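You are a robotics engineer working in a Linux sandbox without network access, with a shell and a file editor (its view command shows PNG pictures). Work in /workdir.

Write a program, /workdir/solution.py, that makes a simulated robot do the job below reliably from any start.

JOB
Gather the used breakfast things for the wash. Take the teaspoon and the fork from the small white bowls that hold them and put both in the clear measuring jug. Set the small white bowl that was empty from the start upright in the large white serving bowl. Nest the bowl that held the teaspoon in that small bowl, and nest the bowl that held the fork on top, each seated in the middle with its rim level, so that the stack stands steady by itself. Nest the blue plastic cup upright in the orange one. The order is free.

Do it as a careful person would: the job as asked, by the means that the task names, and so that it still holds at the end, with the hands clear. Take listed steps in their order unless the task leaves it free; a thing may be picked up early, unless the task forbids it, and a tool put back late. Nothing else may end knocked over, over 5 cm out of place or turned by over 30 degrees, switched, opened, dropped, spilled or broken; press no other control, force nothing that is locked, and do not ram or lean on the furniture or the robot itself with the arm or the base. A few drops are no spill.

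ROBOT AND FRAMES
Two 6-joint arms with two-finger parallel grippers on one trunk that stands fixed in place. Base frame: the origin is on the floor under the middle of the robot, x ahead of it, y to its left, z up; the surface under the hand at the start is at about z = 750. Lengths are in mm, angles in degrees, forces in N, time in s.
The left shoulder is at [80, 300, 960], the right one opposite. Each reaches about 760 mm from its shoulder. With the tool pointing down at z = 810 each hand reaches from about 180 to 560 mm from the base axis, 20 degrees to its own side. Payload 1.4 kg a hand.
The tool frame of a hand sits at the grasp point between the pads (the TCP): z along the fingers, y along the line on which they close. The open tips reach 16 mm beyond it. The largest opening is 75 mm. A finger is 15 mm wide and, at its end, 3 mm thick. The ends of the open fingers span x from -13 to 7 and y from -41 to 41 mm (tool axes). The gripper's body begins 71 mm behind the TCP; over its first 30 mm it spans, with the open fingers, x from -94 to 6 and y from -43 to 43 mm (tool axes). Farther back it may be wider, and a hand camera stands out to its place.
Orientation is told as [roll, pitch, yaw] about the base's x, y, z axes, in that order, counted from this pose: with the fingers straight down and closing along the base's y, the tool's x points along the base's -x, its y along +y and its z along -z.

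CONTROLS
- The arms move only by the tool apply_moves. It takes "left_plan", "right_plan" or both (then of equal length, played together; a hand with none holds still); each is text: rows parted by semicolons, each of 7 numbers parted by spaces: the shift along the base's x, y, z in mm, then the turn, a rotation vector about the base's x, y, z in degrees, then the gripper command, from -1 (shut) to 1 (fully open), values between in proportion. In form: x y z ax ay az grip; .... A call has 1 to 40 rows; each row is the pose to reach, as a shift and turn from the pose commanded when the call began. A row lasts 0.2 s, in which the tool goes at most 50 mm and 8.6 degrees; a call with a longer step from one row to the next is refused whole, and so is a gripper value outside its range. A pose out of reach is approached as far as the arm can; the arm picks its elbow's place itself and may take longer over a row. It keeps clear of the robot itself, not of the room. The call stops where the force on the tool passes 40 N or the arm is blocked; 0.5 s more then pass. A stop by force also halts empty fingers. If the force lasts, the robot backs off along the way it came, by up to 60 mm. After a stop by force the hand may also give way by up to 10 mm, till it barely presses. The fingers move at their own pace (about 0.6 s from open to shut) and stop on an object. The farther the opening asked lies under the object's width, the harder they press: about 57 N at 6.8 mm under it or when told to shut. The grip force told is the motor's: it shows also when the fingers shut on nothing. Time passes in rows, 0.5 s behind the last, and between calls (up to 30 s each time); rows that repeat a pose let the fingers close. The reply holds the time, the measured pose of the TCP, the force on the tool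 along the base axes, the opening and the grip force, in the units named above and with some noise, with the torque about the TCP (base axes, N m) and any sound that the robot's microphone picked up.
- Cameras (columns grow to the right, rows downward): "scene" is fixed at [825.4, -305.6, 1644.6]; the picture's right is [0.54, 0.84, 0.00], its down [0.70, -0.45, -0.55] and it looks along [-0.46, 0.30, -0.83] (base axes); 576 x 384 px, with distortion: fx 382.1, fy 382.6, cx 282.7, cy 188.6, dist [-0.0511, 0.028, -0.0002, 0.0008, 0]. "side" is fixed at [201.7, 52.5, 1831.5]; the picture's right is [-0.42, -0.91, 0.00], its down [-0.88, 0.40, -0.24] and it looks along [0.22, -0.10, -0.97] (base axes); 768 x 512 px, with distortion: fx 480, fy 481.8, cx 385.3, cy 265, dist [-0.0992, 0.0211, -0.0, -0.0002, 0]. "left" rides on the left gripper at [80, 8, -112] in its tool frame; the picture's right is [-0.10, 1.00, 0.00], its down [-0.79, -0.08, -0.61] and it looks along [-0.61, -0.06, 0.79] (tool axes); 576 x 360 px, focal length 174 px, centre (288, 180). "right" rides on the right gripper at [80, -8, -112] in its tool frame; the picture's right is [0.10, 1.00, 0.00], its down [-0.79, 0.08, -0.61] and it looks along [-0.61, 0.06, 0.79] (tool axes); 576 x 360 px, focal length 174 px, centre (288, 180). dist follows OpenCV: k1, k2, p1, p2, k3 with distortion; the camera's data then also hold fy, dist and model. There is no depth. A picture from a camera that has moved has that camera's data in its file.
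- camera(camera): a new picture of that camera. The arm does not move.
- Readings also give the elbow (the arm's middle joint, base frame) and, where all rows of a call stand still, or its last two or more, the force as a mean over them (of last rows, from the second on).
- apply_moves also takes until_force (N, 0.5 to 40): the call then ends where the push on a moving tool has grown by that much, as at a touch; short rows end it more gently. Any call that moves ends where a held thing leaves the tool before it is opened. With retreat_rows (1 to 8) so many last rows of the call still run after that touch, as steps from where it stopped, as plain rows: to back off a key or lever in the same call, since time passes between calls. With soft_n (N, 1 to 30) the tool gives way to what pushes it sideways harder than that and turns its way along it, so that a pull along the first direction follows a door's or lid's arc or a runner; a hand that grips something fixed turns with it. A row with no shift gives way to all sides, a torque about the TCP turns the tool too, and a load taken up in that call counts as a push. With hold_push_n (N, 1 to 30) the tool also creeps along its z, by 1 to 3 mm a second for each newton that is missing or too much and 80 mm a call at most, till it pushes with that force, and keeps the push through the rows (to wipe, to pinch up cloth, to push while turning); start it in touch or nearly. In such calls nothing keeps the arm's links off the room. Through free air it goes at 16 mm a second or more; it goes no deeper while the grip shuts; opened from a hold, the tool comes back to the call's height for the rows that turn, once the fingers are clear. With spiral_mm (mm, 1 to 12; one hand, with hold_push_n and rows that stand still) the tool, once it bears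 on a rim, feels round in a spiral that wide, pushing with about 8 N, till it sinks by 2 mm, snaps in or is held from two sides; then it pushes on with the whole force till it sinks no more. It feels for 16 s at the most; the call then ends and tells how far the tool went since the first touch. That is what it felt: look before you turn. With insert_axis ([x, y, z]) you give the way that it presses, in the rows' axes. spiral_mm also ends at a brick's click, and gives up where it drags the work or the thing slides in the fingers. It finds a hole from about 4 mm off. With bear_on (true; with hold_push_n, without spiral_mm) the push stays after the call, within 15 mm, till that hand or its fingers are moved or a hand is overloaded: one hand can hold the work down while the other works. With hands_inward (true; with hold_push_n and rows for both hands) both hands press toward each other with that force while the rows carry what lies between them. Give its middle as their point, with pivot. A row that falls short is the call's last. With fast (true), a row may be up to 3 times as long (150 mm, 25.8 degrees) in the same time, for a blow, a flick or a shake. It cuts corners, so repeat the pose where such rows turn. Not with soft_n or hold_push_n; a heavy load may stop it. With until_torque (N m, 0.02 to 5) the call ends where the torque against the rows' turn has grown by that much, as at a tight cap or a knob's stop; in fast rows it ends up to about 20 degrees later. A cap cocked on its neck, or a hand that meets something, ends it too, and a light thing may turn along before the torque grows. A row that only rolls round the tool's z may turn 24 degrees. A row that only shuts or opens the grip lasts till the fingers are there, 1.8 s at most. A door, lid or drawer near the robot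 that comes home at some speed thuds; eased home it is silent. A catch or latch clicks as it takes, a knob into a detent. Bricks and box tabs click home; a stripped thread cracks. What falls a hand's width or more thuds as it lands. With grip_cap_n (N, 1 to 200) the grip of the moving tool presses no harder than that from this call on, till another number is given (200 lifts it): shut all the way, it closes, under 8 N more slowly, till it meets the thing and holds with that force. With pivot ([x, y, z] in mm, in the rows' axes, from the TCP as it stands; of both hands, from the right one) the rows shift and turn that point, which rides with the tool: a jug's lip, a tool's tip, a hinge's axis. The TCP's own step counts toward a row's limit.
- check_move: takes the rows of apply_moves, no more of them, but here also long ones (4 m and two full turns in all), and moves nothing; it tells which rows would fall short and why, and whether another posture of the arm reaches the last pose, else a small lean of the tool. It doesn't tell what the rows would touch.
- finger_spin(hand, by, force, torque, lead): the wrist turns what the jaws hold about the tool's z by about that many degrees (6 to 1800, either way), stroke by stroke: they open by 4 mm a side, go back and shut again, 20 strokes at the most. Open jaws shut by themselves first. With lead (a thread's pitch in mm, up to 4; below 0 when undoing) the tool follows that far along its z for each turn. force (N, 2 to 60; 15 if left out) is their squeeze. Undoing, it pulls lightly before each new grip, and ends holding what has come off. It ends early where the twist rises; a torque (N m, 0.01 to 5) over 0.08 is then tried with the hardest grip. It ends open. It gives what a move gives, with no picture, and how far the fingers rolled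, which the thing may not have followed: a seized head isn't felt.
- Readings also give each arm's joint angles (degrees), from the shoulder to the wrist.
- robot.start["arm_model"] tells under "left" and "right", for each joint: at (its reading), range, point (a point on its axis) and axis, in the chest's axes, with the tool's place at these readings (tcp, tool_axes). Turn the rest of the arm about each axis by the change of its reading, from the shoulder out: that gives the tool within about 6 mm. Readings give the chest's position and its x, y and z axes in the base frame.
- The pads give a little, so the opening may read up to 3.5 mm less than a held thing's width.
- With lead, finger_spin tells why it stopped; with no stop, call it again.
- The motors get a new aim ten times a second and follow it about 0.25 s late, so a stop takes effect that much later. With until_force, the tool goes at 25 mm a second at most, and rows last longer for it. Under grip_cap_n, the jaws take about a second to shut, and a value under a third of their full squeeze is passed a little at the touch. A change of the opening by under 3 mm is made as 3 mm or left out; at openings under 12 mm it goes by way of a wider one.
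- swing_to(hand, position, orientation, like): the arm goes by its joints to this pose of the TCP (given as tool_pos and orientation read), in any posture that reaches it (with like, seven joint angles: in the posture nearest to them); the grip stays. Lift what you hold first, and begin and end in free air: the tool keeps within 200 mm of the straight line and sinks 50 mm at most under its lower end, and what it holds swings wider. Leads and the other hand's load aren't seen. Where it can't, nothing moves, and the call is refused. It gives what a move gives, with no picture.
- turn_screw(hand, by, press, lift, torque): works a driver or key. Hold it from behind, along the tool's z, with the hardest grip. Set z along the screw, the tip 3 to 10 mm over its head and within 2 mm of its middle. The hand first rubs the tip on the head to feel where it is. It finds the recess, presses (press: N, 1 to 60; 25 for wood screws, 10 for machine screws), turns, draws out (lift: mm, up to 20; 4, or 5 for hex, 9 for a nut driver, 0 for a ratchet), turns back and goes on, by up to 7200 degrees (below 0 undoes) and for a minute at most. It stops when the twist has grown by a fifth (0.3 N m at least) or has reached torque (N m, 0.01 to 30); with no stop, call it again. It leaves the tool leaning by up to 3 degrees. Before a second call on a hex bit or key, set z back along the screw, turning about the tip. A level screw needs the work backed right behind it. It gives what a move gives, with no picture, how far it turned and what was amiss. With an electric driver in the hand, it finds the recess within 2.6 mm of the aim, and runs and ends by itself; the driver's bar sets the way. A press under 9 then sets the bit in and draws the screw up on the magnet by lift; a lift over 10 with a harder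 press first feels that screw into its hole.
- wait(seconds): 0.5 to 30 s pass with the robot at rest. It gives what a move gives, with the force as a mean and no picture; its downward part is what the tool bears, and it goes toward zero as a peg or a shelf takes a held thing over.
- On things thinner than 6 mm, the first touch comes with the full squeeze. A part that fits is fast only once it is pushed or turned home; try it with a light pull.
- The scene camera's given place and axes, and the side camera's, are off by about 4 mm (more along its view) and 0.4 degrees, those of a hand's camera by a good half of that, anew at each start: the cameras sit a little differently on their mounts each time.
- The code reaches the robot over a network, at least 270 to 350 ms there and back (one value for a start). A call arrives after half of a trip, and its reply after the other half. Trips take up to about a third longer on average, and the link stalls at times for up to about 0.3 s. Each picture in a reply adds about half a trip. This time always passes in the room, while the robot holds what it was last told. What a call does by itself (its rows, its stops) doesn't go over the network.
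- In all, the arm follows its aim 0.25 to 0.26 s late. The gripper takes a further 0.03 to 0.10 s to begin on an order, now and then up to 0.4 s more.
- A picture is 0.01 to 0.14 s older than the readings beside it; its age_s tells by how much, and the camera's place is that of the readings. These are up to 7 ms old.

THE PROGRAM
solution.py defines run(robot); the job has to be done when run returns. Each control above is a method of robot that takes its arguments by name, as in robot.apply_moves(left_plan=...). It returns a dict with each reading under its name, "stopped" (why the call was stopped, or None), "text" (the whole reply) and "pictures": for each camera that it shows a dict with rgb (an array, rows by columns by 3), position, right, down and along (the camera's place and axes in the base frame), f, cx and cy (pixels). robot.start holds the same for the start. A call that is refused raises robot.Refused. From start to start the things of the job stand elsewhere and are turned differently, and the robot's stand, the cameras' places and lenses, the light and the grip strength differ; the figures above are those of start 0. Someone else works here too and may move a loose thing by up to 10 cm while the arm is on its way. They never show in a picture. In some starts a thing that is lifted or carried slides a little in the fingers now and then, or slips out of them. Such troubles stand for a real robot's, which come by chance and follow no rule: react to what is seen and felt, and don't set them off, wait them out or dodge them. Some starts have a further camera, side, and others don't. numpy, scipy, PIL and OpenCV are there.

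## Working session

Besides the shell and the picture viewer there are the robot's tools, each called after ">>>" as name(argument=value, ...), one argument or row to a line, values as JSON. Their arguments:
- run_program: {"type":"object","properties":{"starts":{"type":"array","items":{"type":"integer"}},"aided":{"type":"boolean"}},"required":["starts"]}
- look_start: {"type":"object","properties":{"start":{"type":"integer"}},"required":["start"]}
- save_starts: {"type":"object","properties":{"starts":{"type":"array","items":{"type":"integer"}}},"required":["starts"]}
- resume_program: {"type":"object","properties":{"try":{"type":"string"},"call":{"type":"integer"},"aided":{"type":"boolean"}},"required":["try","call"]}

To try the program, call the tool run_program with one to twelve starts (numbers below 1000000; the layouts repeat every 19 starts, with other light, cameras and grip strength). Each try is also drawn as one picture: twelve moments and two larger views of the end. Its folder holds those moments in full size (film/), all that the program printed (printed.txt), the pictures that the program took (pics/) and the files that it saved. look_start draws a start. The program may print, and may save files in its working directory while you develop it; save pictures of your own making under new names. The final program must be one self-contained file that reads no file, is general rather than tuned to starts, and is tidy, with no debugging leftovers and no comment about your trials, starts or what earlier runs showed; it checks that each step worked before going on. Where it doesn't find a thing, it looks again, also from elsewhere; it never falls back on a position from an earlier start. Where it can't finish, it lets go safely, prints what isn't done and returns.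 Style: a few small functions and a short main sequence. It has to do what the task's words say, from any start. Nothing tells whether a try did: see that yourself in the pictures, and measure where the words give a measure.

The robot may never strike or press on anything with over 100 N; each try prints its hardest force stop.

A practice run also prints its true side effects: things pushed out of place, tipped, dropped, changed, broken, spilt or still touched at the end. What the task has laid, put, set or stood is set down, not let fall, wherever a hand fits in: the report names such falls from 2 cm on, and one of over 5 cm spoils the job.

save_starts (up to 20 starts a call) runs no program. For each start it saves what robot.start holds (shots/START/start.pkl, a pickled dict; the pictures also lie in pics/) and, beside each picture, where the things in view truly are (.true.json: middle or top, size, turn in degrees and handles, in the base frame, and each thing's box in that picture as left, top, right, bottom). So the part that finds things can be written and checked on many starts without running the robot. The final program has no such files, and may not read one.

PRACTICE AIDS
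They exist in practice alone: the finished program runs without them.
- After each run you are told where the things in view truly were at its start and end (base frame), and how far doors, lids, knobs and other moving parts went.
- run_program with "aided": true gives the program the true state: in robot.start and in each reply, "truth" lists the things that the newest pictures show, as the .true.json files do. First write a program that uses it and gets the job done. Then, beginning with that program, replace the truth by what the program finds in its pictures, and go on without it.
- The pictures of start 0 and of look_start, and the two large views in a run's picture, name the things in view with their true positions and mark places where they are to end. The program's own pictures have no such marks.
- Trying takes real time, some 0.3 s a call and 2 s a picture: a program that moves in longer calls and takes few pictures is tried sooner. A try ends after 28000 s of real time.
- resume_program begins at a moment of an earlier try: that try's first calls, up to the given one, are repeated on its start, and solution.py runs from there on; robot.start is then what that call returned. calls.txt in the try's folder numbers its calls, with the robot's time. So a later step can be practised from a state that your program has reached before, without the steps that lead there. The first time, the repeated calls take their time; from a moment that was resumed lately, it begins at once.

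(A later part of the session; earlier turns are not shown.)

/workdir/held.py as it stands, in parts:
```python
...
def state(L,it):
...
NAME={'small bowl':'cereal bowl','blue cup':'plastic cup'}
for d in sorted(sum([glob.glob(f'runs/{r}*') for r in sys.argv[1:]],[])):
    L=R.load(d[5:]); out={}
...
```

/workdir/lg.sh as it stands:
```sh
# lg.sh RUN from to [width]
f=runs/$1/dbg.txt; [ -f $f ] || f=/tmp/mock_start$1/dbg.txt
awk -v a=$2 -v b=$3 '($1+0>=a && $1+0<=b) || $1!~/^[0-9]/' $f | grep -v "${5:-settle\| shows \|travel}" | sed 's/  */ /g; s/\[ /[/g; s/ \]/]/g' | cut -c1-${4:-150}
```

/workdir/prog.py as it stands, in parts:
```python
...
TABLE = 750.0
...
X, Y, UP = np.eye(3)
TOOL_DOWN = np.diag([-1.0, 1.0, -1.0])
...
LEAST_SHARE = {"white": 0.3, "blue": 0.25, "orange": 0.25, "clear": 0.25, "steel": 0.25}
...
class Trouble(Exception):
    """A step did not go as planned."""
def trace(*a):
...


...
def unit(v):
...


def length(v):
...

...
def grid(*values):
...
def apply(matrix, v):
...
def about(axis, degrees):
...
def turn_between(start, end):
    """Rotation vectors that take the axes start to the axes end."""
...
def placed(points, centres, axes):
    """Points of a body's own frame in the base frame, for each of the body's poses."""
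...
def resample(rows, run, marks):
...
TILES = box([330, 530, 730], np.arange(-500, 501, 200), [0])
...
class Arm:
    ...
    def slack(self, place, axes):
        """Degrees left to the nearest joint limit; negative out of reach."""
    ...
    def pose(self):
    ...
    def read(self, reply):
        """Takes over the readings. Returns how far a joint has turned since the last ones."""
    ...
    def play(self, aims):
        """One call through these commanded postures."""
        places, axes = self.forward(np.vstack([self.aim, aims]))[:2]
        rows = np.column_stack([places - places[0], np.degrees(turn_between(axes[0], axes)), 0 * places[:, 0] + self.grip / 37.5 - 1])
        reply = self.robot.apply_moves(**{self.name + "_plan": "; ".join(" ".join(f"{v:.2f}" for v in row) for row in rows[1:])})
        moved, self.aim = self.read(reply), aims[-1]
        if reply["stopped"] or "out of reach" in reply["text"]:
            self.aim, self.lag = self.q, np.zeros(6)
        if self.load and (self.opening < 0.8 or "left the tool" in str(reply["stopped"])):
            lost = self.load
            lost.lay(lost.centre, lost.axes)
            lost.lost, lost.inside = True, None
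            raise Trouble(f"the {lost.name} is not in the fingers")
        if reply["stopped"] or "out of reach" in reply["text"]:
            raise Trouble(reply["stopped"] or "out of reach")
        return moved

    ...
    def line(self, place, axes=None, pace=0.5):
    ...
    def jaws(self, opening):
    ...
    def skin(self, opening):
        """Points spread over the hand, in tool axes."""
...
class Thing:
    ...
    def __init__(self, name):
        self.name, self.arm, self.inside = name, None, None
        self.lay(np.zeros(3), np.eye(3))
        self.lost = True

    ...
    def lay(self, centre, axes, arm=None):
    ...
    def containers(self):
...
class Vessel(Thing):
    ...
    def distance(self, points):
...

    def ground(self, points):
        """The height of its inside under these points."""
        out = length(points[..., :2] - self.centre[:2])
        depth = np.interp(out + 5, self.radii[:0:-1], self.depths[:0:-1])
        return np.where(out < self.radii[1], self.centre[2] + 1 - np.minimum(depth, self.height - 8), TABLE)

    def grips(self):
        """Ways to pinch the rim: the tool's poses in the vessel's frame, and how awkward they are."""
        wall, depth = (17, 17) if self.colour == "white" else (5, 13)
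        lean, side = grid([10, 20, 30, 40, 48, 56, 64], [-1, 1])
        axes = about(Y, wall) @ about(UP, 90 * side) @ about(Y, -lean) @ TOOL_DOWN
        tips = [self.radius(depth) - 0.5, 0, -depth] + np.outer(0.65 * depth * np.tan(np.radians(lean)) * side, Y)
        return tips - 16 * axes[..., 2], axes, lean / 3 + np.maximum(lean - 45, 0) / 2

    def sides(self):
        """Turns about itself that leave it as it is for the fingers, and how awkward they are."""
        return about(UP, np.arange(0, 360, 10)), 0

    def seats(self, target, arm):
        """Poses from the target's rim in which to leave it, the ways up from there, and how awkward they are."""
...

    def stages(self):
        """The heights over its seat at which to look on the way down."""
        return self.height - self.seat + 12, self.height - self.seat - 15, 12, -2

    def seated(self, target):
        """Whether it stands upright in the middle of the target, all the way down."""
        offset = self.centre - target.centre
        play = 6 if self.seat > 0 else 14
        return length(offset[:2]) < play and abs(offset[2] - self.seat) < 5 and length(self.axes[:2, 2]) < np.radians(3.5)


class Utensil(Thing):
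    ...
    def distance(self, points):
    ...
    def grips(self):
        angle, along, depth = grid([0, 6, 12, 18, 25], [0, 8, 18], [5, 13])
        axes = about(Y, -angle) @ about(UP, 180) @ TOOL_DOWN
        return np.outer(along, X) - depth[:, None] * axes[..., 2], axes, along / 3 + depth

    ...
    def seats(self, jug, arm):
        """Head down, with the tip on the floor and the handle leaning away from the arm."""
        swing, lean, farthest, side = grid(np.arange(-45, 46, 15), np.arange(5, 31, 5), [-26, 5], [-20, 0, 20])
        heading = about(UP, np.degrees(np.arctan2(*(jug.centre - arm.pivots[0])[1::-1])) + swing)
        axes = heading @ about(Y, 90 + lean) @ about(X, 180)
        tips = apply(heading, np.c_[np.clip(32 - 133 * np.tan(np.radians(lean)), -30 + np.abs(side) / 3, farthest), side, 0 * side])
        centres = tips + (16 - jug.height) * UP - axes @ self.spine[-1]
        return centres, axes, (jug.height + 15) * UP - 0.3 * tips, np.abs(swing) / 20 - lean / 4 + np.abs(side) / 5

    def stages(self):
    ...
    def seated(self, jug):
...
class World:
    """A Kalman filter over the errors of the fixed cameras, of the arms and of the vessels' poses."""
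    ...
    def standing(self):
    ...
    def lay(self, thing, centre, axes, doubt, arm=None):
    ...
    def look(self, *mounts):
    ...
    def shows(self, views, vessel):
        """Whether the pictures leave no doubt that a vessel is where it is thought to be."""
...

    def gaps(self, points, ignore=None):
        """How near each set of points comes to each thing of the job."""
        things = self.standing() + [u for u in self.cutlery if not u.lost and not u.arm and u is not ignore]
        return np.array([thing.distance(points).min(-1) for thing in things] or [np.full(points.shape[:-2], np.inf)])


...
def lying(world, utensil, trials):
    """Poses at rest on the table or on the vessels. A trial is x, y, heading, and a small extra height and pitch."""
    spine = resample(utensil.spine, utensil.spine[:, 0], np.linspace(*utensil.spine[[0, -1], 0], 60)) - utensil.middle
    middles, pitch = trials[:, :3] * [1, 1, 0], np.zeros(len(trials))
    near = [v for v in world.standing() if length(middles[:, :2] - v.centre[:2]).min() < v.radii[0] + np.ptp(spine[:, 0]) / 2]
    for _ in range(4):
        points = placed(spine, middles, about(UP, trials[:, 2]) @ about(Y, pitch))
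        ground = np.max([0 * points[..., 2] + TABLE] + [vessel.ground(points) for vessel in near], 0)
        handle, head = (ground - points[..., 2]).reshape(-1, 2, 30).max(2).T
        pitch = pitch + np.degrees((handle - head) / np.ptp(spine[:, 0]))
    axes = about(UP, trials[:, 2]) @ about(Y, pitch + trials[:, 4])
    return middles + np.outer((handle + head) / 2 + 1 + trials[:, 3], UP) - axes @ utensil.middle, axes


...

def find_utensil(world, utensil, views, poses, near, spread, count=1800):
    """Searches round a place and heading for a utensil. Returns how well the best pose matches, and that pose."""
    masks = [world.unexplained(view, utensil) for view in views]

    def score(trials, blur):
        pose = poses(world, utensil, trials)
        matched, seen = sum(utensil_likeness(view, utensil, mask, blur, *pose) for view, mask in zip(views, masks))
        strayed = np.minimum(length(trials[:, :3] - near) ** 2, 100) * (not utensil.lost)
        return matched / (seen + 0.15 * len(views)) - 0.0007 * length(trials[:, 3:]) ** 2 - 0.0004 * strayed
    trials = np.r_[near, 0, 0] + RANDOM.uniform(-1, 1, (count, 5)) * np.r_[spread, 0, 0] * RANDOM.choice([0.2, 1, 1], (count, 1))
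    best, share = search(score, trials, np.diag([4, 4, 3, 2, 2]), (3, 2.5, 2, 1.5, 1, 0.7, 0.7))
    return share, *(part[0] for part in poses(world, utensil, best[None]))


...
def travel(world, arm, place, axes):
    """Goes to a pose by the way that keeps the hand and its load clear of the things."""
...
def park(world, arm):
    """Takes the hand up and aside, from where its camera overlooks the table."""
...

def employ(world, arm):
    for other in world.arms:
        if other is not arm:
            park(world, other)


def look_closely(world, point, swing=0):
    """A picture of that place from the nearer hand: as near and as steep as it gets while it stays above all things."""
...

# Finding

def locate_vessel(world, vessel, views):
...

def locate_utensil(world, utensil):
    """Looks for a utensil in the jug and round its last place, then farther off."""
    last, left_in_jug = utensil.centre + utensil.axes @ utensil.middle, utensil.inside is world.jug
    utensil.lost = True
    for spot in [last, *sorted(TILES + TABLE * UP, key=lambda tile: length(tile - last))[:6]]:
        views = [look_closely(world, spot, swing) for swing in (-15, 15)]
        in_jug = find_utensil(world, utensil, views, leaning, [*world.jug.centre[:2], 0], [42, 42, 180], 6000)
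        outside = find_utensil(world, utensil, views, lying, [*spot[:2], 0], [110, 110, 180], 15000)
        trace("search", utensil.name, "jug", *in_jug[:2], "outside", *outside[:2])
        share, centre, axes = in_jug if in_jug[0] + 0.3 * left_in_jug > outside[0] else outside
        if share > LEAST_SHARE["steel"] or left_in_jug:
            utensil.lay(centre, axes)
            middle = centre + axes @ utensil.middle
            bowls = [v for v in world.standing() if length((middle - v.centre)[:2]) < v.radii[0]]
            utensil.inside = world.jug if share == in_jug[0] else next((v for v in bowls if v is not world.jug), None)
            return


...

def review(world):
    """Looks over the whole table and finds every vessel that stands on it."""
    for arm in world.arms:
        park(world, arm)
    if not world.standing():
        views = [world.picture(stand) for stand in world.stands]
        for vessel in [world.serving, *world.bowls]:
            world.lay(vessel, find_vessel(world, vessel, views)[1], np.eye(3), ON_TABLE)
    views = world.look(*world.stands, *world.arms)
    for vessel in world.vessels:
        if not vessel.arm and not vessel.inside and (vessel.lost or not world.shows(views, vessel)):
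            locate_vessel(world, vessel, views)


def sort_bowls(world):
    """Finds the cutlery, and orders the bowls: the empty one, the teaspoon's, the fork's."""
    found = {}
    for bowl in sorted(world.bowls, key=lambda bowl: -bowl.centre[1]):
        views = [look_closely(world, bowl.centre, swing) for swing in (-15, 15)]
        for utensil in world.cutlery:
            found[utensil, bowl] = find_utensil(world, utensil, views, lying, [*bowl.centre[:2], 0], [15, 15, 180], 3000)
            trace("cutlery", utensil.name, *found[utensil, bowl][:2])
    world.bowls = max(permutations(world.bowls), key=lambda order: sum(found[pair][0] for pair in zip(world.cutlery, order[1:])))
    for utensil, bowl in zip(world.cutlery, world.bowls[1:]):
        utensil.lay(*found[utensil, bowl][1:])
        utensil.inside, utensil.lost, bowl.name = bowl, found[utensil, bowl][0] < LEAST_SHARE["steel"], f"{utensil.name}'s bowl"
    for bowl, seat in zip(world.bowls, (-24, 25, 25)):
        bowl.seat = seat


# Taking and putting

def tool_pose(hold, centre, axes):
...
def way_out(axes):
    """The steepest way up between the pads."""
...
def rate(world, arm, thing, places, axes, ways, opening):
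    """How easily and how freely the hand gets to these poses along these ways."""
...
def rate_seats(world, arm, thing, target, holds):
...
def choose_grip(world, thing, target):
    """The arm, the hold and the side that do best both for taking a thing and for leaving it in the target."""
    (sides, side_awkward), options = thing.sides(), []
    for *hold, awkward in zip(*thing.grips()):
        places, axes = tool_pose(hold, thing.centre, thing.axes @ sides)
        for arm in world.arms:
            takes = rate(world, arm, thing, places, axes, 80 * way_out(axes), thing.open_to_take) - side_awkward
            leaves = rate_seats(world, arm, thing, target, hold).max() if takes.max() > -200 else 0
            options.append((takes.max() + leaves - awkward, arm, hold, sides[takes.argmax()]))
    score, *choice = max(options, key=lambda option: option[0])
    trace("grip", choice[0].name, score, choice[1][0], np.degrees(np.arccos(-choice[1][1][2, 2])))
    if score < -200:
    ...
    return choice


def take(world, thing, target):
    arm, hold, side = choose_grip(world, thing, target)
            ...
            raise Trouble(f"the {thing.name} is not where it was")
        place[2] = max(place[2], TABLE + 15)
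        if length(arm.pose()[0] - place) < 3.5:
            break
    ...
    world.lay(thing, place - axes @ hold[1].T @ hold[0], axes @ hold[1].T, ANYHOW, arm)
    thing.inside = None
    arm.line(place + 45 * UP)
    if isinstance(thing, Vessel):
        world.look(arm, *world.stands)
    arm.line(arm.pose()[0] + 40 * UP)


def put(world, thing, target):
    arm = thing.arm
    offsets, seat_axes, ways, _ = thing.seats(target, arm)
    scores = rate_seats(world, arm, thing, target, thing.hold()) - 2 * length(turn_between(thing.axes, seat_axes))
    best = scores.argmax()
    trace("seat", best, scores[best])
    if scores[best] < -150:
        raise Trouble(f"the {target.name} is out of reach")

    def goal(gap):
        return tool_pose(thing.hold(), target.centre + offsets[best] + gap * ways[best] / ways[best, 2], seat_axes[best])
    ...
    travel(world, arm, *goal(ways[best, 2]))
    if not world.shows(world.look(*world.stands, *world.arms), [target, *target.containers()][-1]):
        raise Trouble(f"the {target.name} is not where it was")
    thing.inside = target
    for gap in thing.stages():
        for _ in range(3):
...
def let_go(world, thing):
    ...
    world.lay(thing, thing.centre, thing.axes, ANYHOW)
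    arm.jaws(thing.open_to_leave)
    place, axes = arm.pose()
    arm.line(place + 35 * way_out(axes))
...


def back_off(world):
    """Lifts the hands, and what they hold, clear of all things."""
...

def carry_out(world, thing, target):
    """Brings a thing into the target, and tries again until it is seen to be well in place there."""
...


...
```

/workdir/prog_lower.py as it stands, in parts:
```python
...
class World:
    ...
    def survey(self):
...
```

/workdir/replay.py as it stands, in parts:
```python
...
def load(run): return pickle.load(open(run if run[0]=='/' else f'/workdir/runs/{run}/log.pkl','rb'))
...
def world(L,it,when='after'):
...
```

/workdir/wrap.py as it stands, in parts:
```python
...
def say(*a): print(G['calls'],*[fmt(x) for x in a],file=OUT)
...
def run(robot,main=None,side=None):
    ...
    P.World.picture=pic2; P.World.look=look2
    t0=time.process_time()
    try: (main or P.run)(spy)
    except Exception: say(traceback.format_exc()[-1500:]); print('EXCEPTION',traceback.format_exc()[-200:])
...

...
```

View /workdir/viz/a.png

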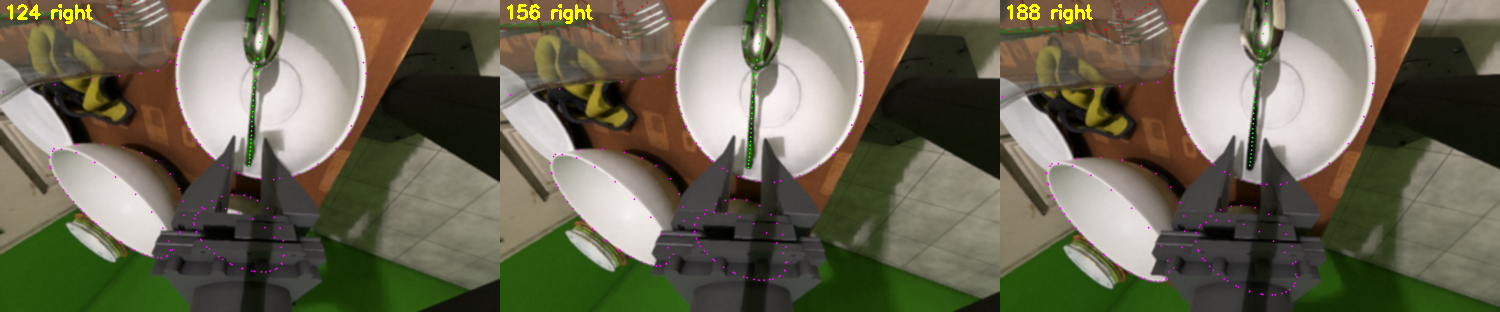

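```bash
cd /workdir; for d in runs/02[123]*; do n=$(grep "STEP teaspoon$" $d/dbg.txt | cut -d' ' -f1); echo -n "${d#runs/} "; awk -v n=$n '$1>n' $d/dbg.txt | grep -m3 " grip \| at \| seat " | cut -d' ' -f2- | sed 's/  */ /g' | tr '\n' ' '; awk -v n=$n '$1>n' $d/dbg.txt | grep " look [lr]" | grep -o " o [0-9.]*" | awk '$2<15' | head -1; done
```

```text
021_start0 grip left -32.9 [-4. 0. 12.4] 18.0 at [ 3. -4.3 3.3] seat 54 -7.4  o 7.6
021_start1 grip left -93.4 [-0.5 0. 5. ] 6.0 at [-0.6 -1.5 -0.3] seat 109 -90.3  o 8.1
021_start2 grip left -29.0 [-4. 0. 12.4] 18.0 at [-0.2 -0.3 2.8] seat 115 -15.3  o 1.50
021_start5 grip left -49.4 [-1. 0. 4.9] 12.0 at [ 3.7 -0.9 3.3] seat 115 -50.4  o 7.6
022_start10 grip right -28.9 [-2.7 0. 12.7] 12.0 at [-1. -0.5 2.2] seat 135 -9.9  o 1.30
022_start3 grip left -28.5 [-4. 0. 12.4] 18.0 at [-1.6 0.6 -0.8] seat 121 -7.7  o 2.2
022_start6 grip right -17.1 [-2.7 0. 12.7] 12.0 at [ 0.9 -0.4 1.8] seat 209 0.16  o 6.9
022_start7 grip left 5.0 [-1.5 0. 4.8] 18.0 at [-3.7 -1.3 -1.2] seat 55 6.7  o 7.3
022_start8 grip right -6.0 [-1. 0. 4.9] 12.0 at [2.2 2. 3.2] seat 25 -3.5  o 7.8
022_start9 grip left -5.9 [-1. 0. 4.9] 12.0 at [ 3. -0.6 -0.1] seat 91 -7.6  o 8.3
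023_start11 grip right -40.7 [-2.7 0. 12.7] 12.0 at [1.2 0.1 5.4] seat 167 -20.3  o 8.0
023_start12 grip right -53.6 [ 5.3 0. 12.7] 12.0 at [ 0.1 -1.1 0.8] seat 122 -40.4  o 1.50
023_start13 grip right -1.23 [-1. 0. 4.9] 12.0 at [-1.2 -0.9 2.9] seat 25 0.18  o 7.7
023_start14 grip right -62.8 [ 6.6 0. 12.9] 6.0 at [1.6 0.3 1.7] grip right -59.2 [ 6.6 0. 12.9] 6.0  o 7.8
023_start15 grip left 0.43 [-4. 0. 12.4] 18.0 at [0.4 0.1 2. ] seat 127 5.8  o 7.8
023_start16 grip left -5.5 [-4. 0. 12.4] 18.0 at [ 5.3 -1.1 2.9] seat 121 -2.1  o 2.3
023_start17 grip right -44.2 [-2.7 0. 12.7] 12.0 at [-2. -0.3 3.2] grip left -186.4 [ 0. 0. 13.] 0.00 
```

```bash
cd /workdir; python3 - <<'E'
s=open('prog.py').read()
s=s.replace('''        angle, along, depth = grid([0, 6, 12, 18, 25], [0, 8, 18], [5, 13])
        axes = about(Y, -angle) @ about(UP, 180) @ TOOL_DOWN
        return np.outer(along, X) - depth[:, None] * axes[..., 2], axes, along / 3 + depth''','''        angle, along = grid([0, 6, 12, 18, 25, 32], [0, 8, 18])
        axes = about(Y, -angle) @ about(UP, 180) @ TOOL_DOWN
        return np.outer(along, X) - 5 * axes[..., 2], axes, along / 3''')
open('prog.py','w').write(s)
E
cat > an27.py <<'E'
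import sys,replay as R,prog as P,numpy as np
def parts(w,arm,thing,place,axes,way,opening):
    sl=min(arm.slack(place,axes),arm.slack(place+way,axes))
    pts=P.placed(arm.skin(opening),place,axes); pts=np.vstack([pts+r*P.unit(way) for r in (0,35)])
    th=w.standing()+[u for u in w.cutlery if not u.lost and u is not thing]
    return f"sl{sl:.0f} "+' '.join(f"{t.name[:4]}{g:.0f}" for t in th for g in [t.distance(pts).min()] if g<16)
for run in sys.argv[1:]:
    L=R.load(run); txt=open(f'runs/{run}/dbg.txt').read().split('\n'); c=[int(l.split()[0]) for l in txt if l.endswith('STEP teaspoon')][0]
    it=next(it for it in L['items'] if it['call']>c); w,_=R.world(L,it); u=w.cutlery[0]; jug=w.jug
    sides,sa=u.sides()
    for arm in w.arms:
        best=None
        for *hold,awk in zip(*u.grips()):
            pl,ax=P.tool_pose(hold,u.centre,u.axes@sides); tk=P.rate(w,arm,u,pl,ax,80*P.way_out(ax),26)-sa; lv=P.rate_seats(w,arm,u,jug,hold)
            sc=tk.max()+lv.max()-awk
            if best is None or sc>best[0]: best=sc,hold,tk,lv,pl,ax
        sc,hold,tk,lv,pl,ax=best; i=tk.argmax(); j=lv.argmax(); off,sax,ways,awk=u.seats(jug,arm); p2,a2=P.tool_pose(hold,jug.centre+off[j],sax[j])
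        print(run[4:],arm.name[0],f"{sc:.0f} hold{hold[0][0]:.0f},{np.degrees(np.arccos(-hold[1][2,2])):.0f} take{tk.max():.0f} roll{i*10-40}",parts(w,arm,u,pl[i],ax[i],80*P.way_out(ax[i]),26),f"| seat{lv.max():.0f}",np.unravel_index(j,(7,6,2,3)),parts(w,arm,u,p2,a2,ways[j],20),f"aw{awk[j]:.0f}")
E
OMP_NUM_THREADS=1 python3 an27.py 021_start0 021_start1 021_start5 022_start10 023_start12 023_start14 023_start17
```

```text
start0 l -35 hold-2,18 take-30 roll0 sl0 smal2 | seat-5 (1, 3, 0, 0) sl18 jug4 aw0
start0 r -76 hold7,6 take-15 roll20 sl7 smal3 | seat-59 (5, 4, 1, 2) sl41 jug-1 fork6 aw-1
start1 l -88 hold-1,6 take-4 roll0 sl6 smal6 | seat-84 (3, 0, 0, 1) sl16 smal10 jug-3 aw-1
start1 r -103 hold-1,6 take-54 roll40 sl10 smal-1 | seat-49 (3, 3, 0, 0) sl20 smal5 jug1 fork4 aw-1
start5 l -44 hold-1,12 take0 roll0 sl12 smal4 | seat-45 (3, 1, 0, 1) sl15 smal14 jug-1 aw-2
start5 r -108 hold0,0 take-53 roll40 sl9 smal-2 | seat-55 (3, 4, 0, 0) sl18 smal6 jug-1 fork8 aw-2
start10 l -398 hold-2,25 take-369 roll-30 sl-17 smal-2 smal-1 | seat-29 (3, 0, 0, 1) sl10 jug2 fork13 aw-1
start10 r -26 hold-1,6 take4 roll10 sl17 smal5 | seat-29 (3, 4, 0, 0) sl48 jug1 fork5 aw-2
start12 l -129 hold-1,6 take-43 roll-10 sl-8 smal5 | seat-86 (2, 0, 0, 1) sl3 jug-3 fork12 aw-0
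start12 r -60 hold-1,6 take-9 roll10 sl4 smal4 | seat-51 (3, 3, 1, 0) sl19 jug0 fork5 aw-1
start14 l -68 hold-2,18 take-20 roll0 sl2 smal3 | seat-48 (5, 0, 0, 2) sl6 jug-2 aw4
start14 r -64 hold-1,6 take-17 roll20 sl14 smal0 | seat-47 (3, 3, 0, 0) sl32 jug1 fork2 aw-1
start17 l -183 hold-2,18 take-76 roll-20 sl-9 smal-1 smal16 | seat-107 (4, 0, 0, 2) sl-11 smal5 jug-2 fork14 aw4
start17 r -43 hold7,12 take-3 roll20 sl17 smal5 | seat-37 (2, 3, 1, 0) sl21 smal16 jug-0 fork8 aw-0
```

```bash
cd /workdir; cat > slide.py <<'E'
import sys,glob,replay as R,prog as P,numpy as np
from held import state,NAME
E
sed -i 's/^for d in sorted(sum/for d in (__name__=="__main__")*sorted(sum/' held.py
cat >> slide.py <<'E'
for d in sorted(sum([glob.glob(f'runs/{r}*') for r in sys.argv[1:]],[])):
    L=R.load(d[5:]); out={}
    for it in L['items']:
        if all(t[1] is None for t in it['after']['things']): continue
        w=state(L,it); tr=[t for v in it['views'] for t in v['truth']]
        t=next(t for t in w.vessels+w.cutlery if t.arm)
        sv=[x for x in tr if x['name']=='serving bowl']
        if not sv: continue
        off=np.array(sv[0]['centre'])-w.serving.centre+[0,0,49.5]
        c=t.centre+t.axes@(t.middle if t in w.cutlery else -t.height/2*P.UP)+off
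        cand=[x for x in tr if x['name']==NAME.get(t.name,t.name)]
        if not cand: continue
        x=min(cand,key=lambda x:P.length(x['centre']-c)); p,ax=t.arm.pose()
        out.setdefault((w.vessels+w.cutlery).index(t),[]).append(ax.T@(x['centre']-off-p))
    found=[l.split(' found ')[1][:6] for l in open(d+'/dbg.txt') if ' found ' in l and int(l.split()[0])>45]
    print(d[9:],' '.join(f"{P.length(np.array(v[:-1])-v[0]).max():.0f}" for v in out.values() if len(v)>1),found[:3],end=' | ')
E
OMP_NUM_THREADS=1 python3 slide.py 021 022 023
```

```text
start0 2 3 1 1 3 3 [] | start1 2 5 3 2 4 4 [] | start2 3 3 2 2 4 3 [] | start5 4 5 4 3 2 2 [] | start10 4 6 2 3 5 5 [] | start3 4 1 2 1 2 4 [] | start6 6 4 2 2 2 5 ['small '] | start7 3 3 3 3 3 3 [] | start8 3 6 3 2 6 6 [] | start9 2 3 2 2 2 3 [] | start11 3 3 4 6 3 2 [] | start12 2 3 2 2 3 2 [] | start13 4 6 2 1 3 3 [] | start14 3 4 3 2 3 3 [] | start15 2 3 2 1 3 3 [] | start16 4 5 2 7 3 4 [] | start17 2 [] | 
```

```bash
cd /workdir
python3 - <<'E'
s=open('prog.py').read()
def rep(a,b,new):
    global s
    i=s.index(a); j=s.index(b,i) if b else len(s); s=s[:i]+new+s[j:]
def sub(a,b):
    global s
    assert a in s,a
    s=s.replace(a,b)
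sub("self.opening < 0.8 or","self.opening < 0.6 or")
sub('''        self.name, self.arm, self.inside = name, None, None
''','''        self.name, self.arm, self.inside, self.home = name, None, None, None
''')
rep("    def grips(self):\n        angle, along = grid","    def sides(self):\n        roll",'''    def midpoint(self):
        return self.centre + self.axes @ self.middle

    def turn_over(self):
        for points in (self.spine, self.margin, *self.strokes):
            points[:, 2] *= -1

    def grips(self):
        angle, along = grid([-12, 0, 8, 16, 24, 32, 45], [0, 8, 18, 30, 42])
        axes = about(Y, -angle) @ about(UP, 180) @ TOOL_DOWN
        return resample(self.spine, self.spine[:, 0], along) - 5 * axes[..., 2], axes, along / 3

''')
rep("        swing, lean, farthest, side = grid","    def stages(self):\n        return 145",'''        swing, lean, farthest, side, height = grid(np.arange(-45, 46, 15), [6, 14, 22, 30], [-26, 5], [-20, 0, 20], [16, 25, 38, 52])
        heading = about(UP, np.degrees(np.arctan2(*(jug.centre - arm.pivots[0])[1::-1])) + swing)
        axes = heading @ about(Y, 90 + lean) @ about(X, 180)
        tips = apply(heading, np.c_[np.clip(32 - 133 * np.tan(np.radians(lean)), -30 + np.abs(side) / 3, farthest), side, 0 * side])
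        centres = tips + np.outer(height - jug.height, UP) - axes @ self.spine[-1]
        awkward = np.abs(swing) / 20 - lean / 4 + np.abs(side) / 5 + np.interp(height, [16, 25, 52], [0, 12, 110])
        return centres, axes, np.outer(jug.height + 31 - height, UP) - 0.3 * tips, awkward

''')
rep("    def stages(self):\n        \"\"\"The heights","    def seated(self, target):",'''    def stages(self, top):
        """The heights over its seat at which to look on the way down."""
        return self.height - self.seat + 12, self.height - self.seat - 15, 12, -2

''')
sub('''    def stages(self):
        return 145, 95, 50, 22, 0''','''    def stages(self, top):
        return top * np.array([0.9, 0.6, 0.3, 0.13, 0])''')
sub("thing.stages():","thing.stages(ways[best, 2]):")
sub('''    def gaps(self, points, ignore=None):''','''    def ground(self, points):
        """The height of what lies under these points: the table or a vessel's inside."""
        near = [v for v in self.standing() if length(points[..., :2] - v.centre[:2]).min() < v.radii[1]]
        return np.max([0 * points[..., 2] + TABLE] + [vessel.ground(points) for vessel in near], 0)

    def gaps(self, points, ignore=None):''')
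sub('''    near = [v for v in world.standing() if length(middles[:, :2] - v.centre[:2]).min() < v.radii[0] + np.ptp(spine[:, 0]) / 2]
''','')
sub('''        ground = np.max([0 * points[..., 2] + TABLE] + [vessel.ground(points) for vessel in near], 0)
        handle, head = (ground - points[..., 2])''','''        handle, head = (world.ground(points) - points[..., 2])''')
sub('''def find_utensil(''','''def dangling(world, utensil, trials):
    """Poses between the pads. A trial is the slide along and across the handle, the swing, a shift aside and a roll."""
    place, axes = utensil.arm.pose()
    swing = about(axes[:, 1], trials[:, 2])
    centres = place + apply(swing, utensil.centre - place + apply(utensil.axes, trials[:, [0, 3, 1]] * [0.5, 0.4, 0.3]))
    return centres, swing @ utensil.axes @ about(X, 4 * trials[:, 4])


def find_utensil(''')
sub('''# Finding
''','''def look_twice(world, point):
    return [look_closely(world, point, swing) for swing in (-20, 20)]


# Finding
''')
rep("def locate_utensil(","def review(",'''def find_lying(world, utensil, views, near, spread, count):
    """Like find_utensil, for a utensil at rest with either face up."""
    found = find_utensil(world, utensil, views, lying, near, spread, count)
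    utensil.turn_over()
    over = find_utensil(world, utensil, views, lying, near, spread, count)
    trace("faces", utensil.name, *found[:2], *over[:2])
    if over[0] > found[0] + 0.02:
        return over
    utensil.turn_over()
    return found


def locate_utensil(world, utensil):
    """Looks for a utensil in the jug if it was last over it, then round its last place, then farther off."""
    last, jug, share = utensil.midpoint(), world.jug, 0
    if length((last - jug.centre)[:2]) < 80:
        share, *in_jug = find_utensil(world, utensil, look_twice(world, jug.centre), leaning, [*jug.centre[:2], 0], [42, 42, 180], 6000)
        trace("in jug", utensil.name, share, in_jug[0])
    for spot in [last, *sorted(TILES, key=lambda tile: length((tile - last)[:2]))[:6]] * int(share < LEAST_SHARE["steel"]):
        for spread, count in (([110, 110, 180], 12000), ([20, 20, 180], 4000)):
            match, centre, axes = find_lying(world, utensil, look_twice(world, spot), [*spot[:2], 0], spread, count)
            spot = centre + axes @ utensil.middle
        if match > 0.33:
            utensil.lay(centre, axes)
            utensil.inside = next((v for v in world.bowls if length((spot - v.centre)[:2]) < v.radii[0]), None)
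            return
    if share > 0.2:
        utensil.lay(*in_jug)
        utensil.inside = jug


def track_utensil(world, utensil, views):
    """Follows a utensil that lies or is held near where it is thought to be."""
    if utensil.arm:
        share, centre, axes = find_utensil(world, utensil, views, dangling, [0, 0, 0], [15, 15, 50])
    else:
        near = [*utensil.midpoint()[:2], np.degrees(np.arctan2(*utensil.axes[1::-1, 0]))]
        share, centre, axes = find_utensil(world, utensil, views, lying, near, [30, 30, 25])
    trace("track", utensil.name, share, centre, centre - utensil.centre, np.degrees(np.arcsin([utensil.axes[2, 0], axes[2, 0]])))
    if share > LEAST_SHARE["steel"]:
        utensil.lay(centre, axes, utensil.arm)
    elif not utensil.arm:
        utensil.lost = True


''')
rep("def sort_bowls(","# Taking and putting",'''def survey(world):
    """Finds all things, and orders the bowls: the empty one, the teaspoon's, the fork's."""
    review(world)
    found = {}
    for bowl in sorted(world.bowls, key=lambda bowl: -bowl.centre[1]):
        views = look_twice(world, bowl.centre)
        if bowl.lost or not all(world.shows([view], bowl) for view in views):
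            raise Trouble("a small bowl is not where it was")
        for utensil in world.cutlery:
            found[utensil, bowl] = find_utensil(world, utensil, views, lying, [*bowl.centre[:2], 0], [15, 15, 180], 3000)
            trace("cutlery", utensil.name, *found[utensil, bowl][:2])
    world.bowls = max(permutations(world.bowls), key=lambda order: sum(found[pair][0] for pair in zip(world.cutlery, order[1:])))
    for utensil, bowl in zip(world.cutlery, world.bowls[1:]):
        utensil.lay(*found[utensil, bowl][1:])
        utensil.inside, utensil.lost = bowl, found[utensil, bowl][0] < LEAST_SHARE["steel"]
    for bowl, name, seat in zip(world.bowls, ("empty bowl", "teaspoon's bowl", "fork's bowl"), (-24, 25, 25)):
        bowl.name, bowl.seat = name, seat
    return True


''')
rep("    (sides, side_awkward), options = thing.sides(), []","def take(",'''    (sides, side_awkward), options, best = thing.sides(), [], (-200,)
    for *hold, awkward in zip(*thing.grips()):
        places, axes = tool_pose(hold, thing.centre, thing.axes @ sides)
        for arm in world.arms:
            scores = rate(world, arm, thing, places, axes, 80 * way_out(axes), thing.open_to_take) - side_awkward
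            options.append((scores.max() - awkward, arm, hold, sides[scores.argmax()]))
    for score, arm, hold, side in sorted(options, key=lambda option: -option[0]):
        if score > -90 and score + 20 > best[0]:
            best = max(best, (score + rate_seats(world, arm, thing, target, hold).max(), arm, hold, side), key=lambda option: option[0])
    if len(best) == 1:
        raise Trouble(f"the {thing.name} is out of reach")
    trace("grip", best[1].name, best[0], best[2][0], np.degrees(np.arcsin(best[2][1][0, 2])))
    return best[1:]


''')
sub("        place[2] = max(place[2], TABLE + 15)\n","        place[2] += max(0, world.ground(place + 16 * axes[:, 2]) - 3 - (place + 16 * axes[:, 2])[2]) * isinstance(thing, Utensil)\n")
sub('''    thing.inside = None
    arm.line(place + 45 * UP)''','''    thing.inside, thing.home = None, (thing.centre, thing.axes)
    arm.line(place + 45 * UP)''')
sub('''    if not world.shows(world.look(*world.stands, *world.arms), [target, *target.containers()][-1]):
        raise Trouble(f"the {target.name} is not where it was")
''','''    views = world.look(*world.stands, *world.arms)
    if not world.shows(views, [target, *target.containers()][-1]):
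        raise Trouble(f"the {target.name} is not where it was")
    if isinstance(thing, Utensil):
        track_utensil(world, thing, views)
''')
sub('''            world.look(arm, *world.stands)
            miss =''','''            world.shows(world.look(arm, *world.stands), [target, *target.containers()][-1])
            miss =''')
sub('''        world.look(arm, *world.stands)
        trace("end", thing.centre - target.centre, np.degrees(thing.axes[:2, 2]))
    else:
        thing.lost = True
''','''        world.look(arm, *world.stands)
        trace("end", thing.centre - target.centre, np.degrees(thing.axes[:2, 2]))


def put_back(world, thing):
    """Sets a thing down where it was taken."""
    if thing.arm:
        place, axes = tool_pose(thing.hold(), *thing.home)
        travel(world, thing.arm, place + 80 * UP, axes)
        for gap in (25, 0):
            thing.arm.line(place + gap * UP, axes, pace=0.35)
        let_go(world, thing)
    return True
''')
sub('''    arm.jaws(thing.open_to_leave)
''','''    thing.lost = isinstance(thing, Utensil)
    arm.jaws(thing.open_to_leave)
''')
rep("def carry_out(",None,'''def bring(world, thing, target):
    """Tells whether a thing is seen to be well in place in the target, and takes it there if it is not."""
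    review(world)
    if thing.lost and isinstance(thing, Utensil):
        locate_utensil(world, thing)
    for part in (thing, target):
        if part.lost:
            raise Trouble(f"the {part.name} is not to be seen")
    trace("state", thing.name, thing.centre - target.centre, np.degrees(thing.axes[:2, 2]))
    if thing.inside is target and thing.seated(target):
        return True
    if not thing.arm:
        take(world, thing, target)
    put(world, thing, target)


def persist(world, step, *things):
    """Repeats a step till it reports success. After a trouble the hands back off first."""
    for _ in range(7):
        try:
            if step(world, *things):
                return True
        except (Trouble, world.robot.Refused) as trouble:
            trace("TROUBLE", trouble)
            back_off(world)
    return False


def run(robot):
    world = World(robot)
    if not persist(world, survey):
        print("Nothing is done: the small bowls were not found.")
        return
    (teaspoon, fork), (empty, second, third), done = world.cutlery, world.bowls, []
    for thing, target, *needs in [(fork, world.jug), (teaspoon, world.jug), (empty, world.serving), (second, empty, teaspoon, empty),
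                                  (third, second, fork, second), (world.blue, world.orange)]:
        trace("STEP", thing.name)
        if all(need in done for need in needs) and persist(world, bring, thing, target):
            done.append(thing)
        else:
            persist(world, put_back, thing)
            print(f"Not done: the {thing.name} into the {target.name}.")
    persist(world, withdraw)
''')
sub('''def employ(world, arm):''','''def withdraw(world):
    employ(world, None)
    return True


def employ(world, arm):''')
sub('''    for arm in world.arms:
        park(world, arm)
    if not world.standing():''','''    withdraw(world)
    if not world.standing():''')
open('prog.py','w').write(s)
E
cat > an28.py <<'E'
import sys,glob,replay as R,prog as P,numpy as np
for d in sorted(sum([glob.glob(f'runs/{r}*') for r in sys.argv[1:]],[])):
    L=R.load(d[5:]); out=[]
    for it in L['items']:
        if len(it['views'])<3 or all(t[1] is None for t in it['after']['things'][7:]): continue
        if len(it['views'])==3 and L['side']: continue
        w,vs=R.world(L,it); u=next(u for u in w.cutlery if u.arm); tr=[t for v in it['views'] for t in v['truth'] if t['name']==u.name]
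        if not tr: continue
        r=[]
        for views in (vs,[v for v in vs if v.mount is u.arm]):
            s,c,ax=P.find_utensil(w,u,views,P.dangling,[0,0,0],[15,15,50])
            r.append(f"{s:.2f}:{np.degrees(P.turn_between(u.axes,ax)@u.arm.pose()[1][:,1]):.0f}")
        t0=np.degrees(np.arccos(u.axes[2,2]*-1))
        out.append(f"{u.name[:4]} o{u.arm.opening:.0f} true{tr[0]['tilt']-np.degrees(np.arcsin(-u.axes[2,0])):.0f} "+' '.join(r))
    print(d[9:],' | '.join(out))
E
OMP_NUM_THREADS=1 python3 an28.py 021 022 023
```

```text
start0 fork o9 true-3 0.22:-3 0.50:-3 | teas o8 true2 0.30:-3 0.56:-2
start1 fork o9 true0 0.35:4 0.55:3 | teas o8 true2 0.34:1 0.47:2
start2 fork o9 true18 0.30:-18 0.51:-16 | teas o2 true20 0.21:-3 0.34:-2
start5 fork o9 true-1 0.31:0 0.53:-0 | teas o8 true1 0.30:-2 0.43:-6
start10 fork o9 true-2 0.26:7 0.46:23 | teas o1 true33 0.22:3 0.27:6
start3 fork o9 true0 0.23:0 0.52:-0 | teas o2 true22 0.17:-0 0.33:-1
start6 fork o9 true0 0.29:3 0.53:0 | teas o7 true2 0.24:3 0.43:-6
start7 fork o9 true0 0.24:6 0.47:-1 | teas o7 true-5 0.20:1 0.43:-1
start8 fork o9 true1 0.30:4 0.53:3 | teas o8 true-1 0.31:5 0.55:-6
start9 fork o9 true-1 0.19:6 0.42:32 | teas o8 true-4 0.27:-5 0.45:-1
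start11 fork o9 true-1 0.32:5 0.52:3 | teas o8 true6 0.36:1 0.55:0
start12 fork o8 true-0 0.24:-38 0.51:-1 | teas o2 true23 0.17:2 0.32:-2
start13 fork o8 true-1 0.25:3 0.41:1 | teas o8 true2 0.36:-1 0.50:-1
start14 fork o9 true-0 0.30:6 0.53:3 | teas o8 true-2 0.32:2 0.53:1
start15 fork o8 true0 0.26:2 0.55:-5 | teas o8 true2 0.27:-4 0.50:-4
start16 fork o9 true2 0.32:7 0.50:-2 | teas o2 true19 0.24:4 0.40:-1
start17 fork o9 true1 0.31:4 0.52:0
```

```bash
cd /workdir; python3 - <<'E'
s=open('prog.py').read()
s=s.replace("""        strayed = np.minimum(length(trials[:, :3] - near) ** 2, 100) * (not utensil.lost)
        return matched / (seen + 0.15 * len(views)) - 0.0007 * length(trials[:, 3:]) ** 2 - 0.0004 * strayed""","""        strayed = length(trials[:, :3] - near) * (not utensil.lost)
        return matched / (seen + 0.15 * len(views)) - 0.0007 * length(trials[:, 3:]) ** 2 - 0.002 * strayed""")
open('prog.py','w').write(s)
s=open('an28.py').read()
s=s.replace("for views in (vs,[v for v in vs if v.mount is u.arm]):","for views in (vs,vs+[v for v in vs if v.mount is u.arm]*2,[v for v in vs if v.mount is u.arm]):").replace('{s:.2f}:','{s*100:.0f}:').replace('{u.name[:4]} o{u.arm.opening:.0f} true','{u.name[0]}{u.arm.opening:.0f} T')
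open('an28.py','w').write(s)
E
OMP_NUM_THREADS=1 python3 an28.py 021 022 023; grep -n "track fork\| at \[" runs/021_start2/dbg.txt | head -6; grep " T fork\|T .*fork" runs/021_start2/dbg.txt | head -5 | cut -c1-100
```

```text
start0 f9 T-3 22:7 35:-3 50:-1 | t8 T2 29:-3 42:-3 56:-2
start1 f9 T0 35:4 46:4 55:6 | t8 T2 34:1 41:1 47:2
start2 f9 T18 30:-17 41:-17 51:-17 | t2 T20 21:-4 28:-2 34:-2
start5 f9 T-1 31:-0 42:-0 53:-0 | t8 T1 30:-1 38:-1 47:-15
start10 f9 T-2 27:7 36:5 48:7 | t1 T33 23:2 24:7 27:7
start3 f9 T0 23:0 37:0 52:0 | t2 T22 17:-0 25:-1 32:-1
start6 f9 T0 28:4 40:-1 53:0 | t7 T2 24:3 33:-5 43:-6
start7 f9 T0 25:6 34:-1 47:-3 | t7 T-5 26:10 34:7 44:-2
start8 f9 T1 30:4 41:4 53:3 | t8 T-1 31:5 43:-7 55:-7
start9 f9 T-1 20:4 29:6 40:7 | t8 T-4 28:-6 37:-6 45:-0
start11 f9 T-1 32:7 43:7 52:-6 | t8 T6 36:1 47:1 55:0
start12 f8 T-0 23:6 36:-4 56:-4 | t2 T23 16:1 24:-2 31:-3
start13 f8 T-1 25:2 33:2 42:-5 | t8 T2 36:-1 43:-1 50:-1
start14 f9 T-0 31:7 41:3 53:3 | t8 T-2 32:1 43:1 53:0
start15 f8 T0 26:5 37:2 55:-5 | t8 T2 28:-5 40:-5 50:-5
start16 f9 T2 32:10 40:10 51:-2 | t2 T19 24:5 32:-1 40:-1
start17 f9 T1 32:6 42:6 52:0
65:47 track fork 0.57 [ 403.5 -137.6  817.6] [-1.7 -0.1  2.3] 0.01
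68:50 track fork 0.57 [ 404.1 -135.5  815.2] [ 0.5  2.1 -2.4] 0.71
71:53 track fork 0.59 [ 404.1 -135.4  815.3] [0.  0.2 0.1] 0.74
74:56 track fork 0.56 [ 404.3 -136.1  814.9] [ 0.2 -0.8 -0.5] -1.36
76:56 at [-1.  -0.5  0.6]
142:121 at [-0.2 -0.3  2.8]
5       T teasp[380,29,814] y-90 t0 z807 measu[578,-59,822] y95 t0 z750 fork[400,-180,828] y-90 t1 z
64       T fork[593,-67,1015] y32 t96 z917
69       T fork[596,-68,1006] y28 t97 z908
73       T fork[596,-72,961] y29 t98 z863
77       T fork[591,-70,913] y30 t97 z815
```

```bash
cd /workdir; python3 - <<'E'
s=open('prog.py').read()
i=s.index("def track_utensil("); j=s.index("def review(")
s=s[:i]+'''def track_utensil(world, utensil, views):
    """Follows a utensil that lies near where it is thought to be."""
    near = [*utensil.midpoint()[:2], np.degrees(np.arctan2(*utensil.axes[1::-1, 0]))]
    share, centre, axes = find_utensil(world, utensil, views, lying, near, [30, 30, 25])
    trace("track", utensil.name, share, centre, centre - utensil.centre, np.degrees(np.arcsin(axes[2, 0])))
    utensil.lost = share < LEAST_SHARE["steel"]
    if not utensil.lost:
        utensil.lay(centre, axes)


def track_swing(world, utensil, views):
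    """Notes it when a held utensil has clearly swung between the pads. The holding hand's picture counts threefold."""
    views = views + 2 * [view for view in views if view.mount is utensil.arm]
    share, centre, axes = find_utensil(world, utensil, views, dangling, [0, 0, 0], [15, 15, 50])
    swing = np.degrees(length(axes[:, 0] - utensil.axes[:, 0]))
    trace("swing", utensil.name, share, swing)
    if share > LEAST_SHARE["steel"] and swing > 11:
        utensil.lay(centre, axes, utensil.arm)


'''+s[j:]
s=s.replace("""    if isinstance(thing, Utensil):
        track_utensil(world, thing, views)
""","""    if isinstance(thing, Utensil):
        track_swing(world, thing, views)
""")
open('prog.py','w').write(s)

s=open('wrap.py').read()
s=s.replace("""    t0=time.process_time()
""","""    sabotage(int(os.getcwd().split('start')[-1]))
    t0=time.process_time()
""")
s+='''
def sabotage(start):
    """sab.py: SAB={start:[(name,dx,dy,dz,yaw)], STOP={start:name}}: let the thing fall after it was taken"""
    import sab
    todo=list(sab.SAB.get(start,[])); take=P.take; bring=P.bring
    def take2(w,thing,target):
        take(w,thing,target); ev=next((e for e in todo if e[0]==thing.name),None)
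        if ev:
            todo.remove(ev); a=thing.arm; p,ax=P.tool_pose(thing.hold(),*thing.home); ax=P.about(P.UP,float(ev[4]))@ax
            a.line(p+[ev[1],ev[2],90],ax); a.line(p+ev[1:4],ax); say('SABOTAGE',*ev); a.jaws(22); a.line(a.pose()[0]+30*P.UP); a.jaws(0)
    def bring2(w,thing,target):
        if thing.name in sab.SKIP: return True
        return bring(w,thing,target)
    P.take=take2; P.bring=bring2
'''
open('wrap.py','w').write(s)
E
cat > sab.py <<'E'
SKIP=["empty bowl","teaspoon's bowl","fork's bowl","blue cup"]
SAB={2:[('fork',0,0,30,0),('teaspoon',0,0,30,0)],
     3:[('fork',-20,-150,-45,20),('teaspoon',120,60,-40,-20)],
     7:[('fork',0,25,45,0),('teaspoon',0,15,45,10)],
     9:[('fork',0,-30,40,0),('teaspoon',0,-20,40,0)],
     13:[('fork',60,-20,35,0),('teaspoon',-60,0,35,0)],
     17:[]}
E
time OMP_NUM_THREADS=1 python3 mock.py 3; ./lg.sh 3 40 400 130 "settle\| shows \|travel\| look \|track\| off \|state\|closely" | head -50
```

```text
calls 283 BAD 4 stops 0 | 72  fork is not in the fingers 192  teaspoon is not in the fingers
teaspoon [542. -57. 886.]; jug [560. -45. 895.]; fork [579. -34. 901.]; bowl [380. 240. 817.]; serving [600. 250. 849.]; bowl [380.  30. 817.]; bowl [ 400. -180.  817.]; cup [ 538. -295.  850.]; cup [ 661. -255.  850.]; 
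41 cutlery teaspoon 0.50 [401.9 -132. 815.2]
41 cutlery fork 0.71 [401.3 -133.2 819.8]
41 STEP fork
47 grip right 21.6 [6. 0. 4.6] 24.0
59 at [0.1 -0.6 0.1]
68 SABOTAGE fork -20 -150 -45 20
72 TROUBLE the fork is not in the fingers
88 faces fork 0.56 [379.9 -286.6 773.9] 0.47 [380.9 -288.2 769.5]
94 faces fork 0.56 [380.3 -287.1 775.] 0.47 [381.3 -288.8 770.7]
94 grip right 9.0 [-1.4 0. 4.7] 16.0
106 at [0.1 0.1 -0.1]
111 seat 292 9.6
117 swing fork 0.42 4.4
161 in jug fork 0.38 [590.1 -17.7 882.2]
161 STEP teaspoon
167 grip left -32.0 [-2. 0. 4.6] 24.0
179 at [-0.2 -0.2 0.3]
188 SABOTAGE teaspoon 120 60 -40 -20
192 TROUBLE the teaspoon is not in the fingers
208 faces teaspoon 0.57 [496.2 135.8 754.8] 0.48 [495.8 134.5 757.8]
214 faces teaspoon 0.57 [495.9 135.9 756.] 0.47 [495.5 134. 758.3]
214 grip left -70.4 [-0.7 0. 5.] 8.0
226 at [0. -0.6 0.1]
231 seat 25 -39.5
237 swing teaspoon 0.47 0.29
281 in jug teaspoon 0.26 [596. -49.7 840.4]
281 STEP empty bowl
281 STEP teaspoon's bowl
281 STEP fork's bowl
281 STEP blue cup
283 cpu 146.1 MB 546
real	2m27.373s
user	2m26.122s
sys	0m0.756s
```

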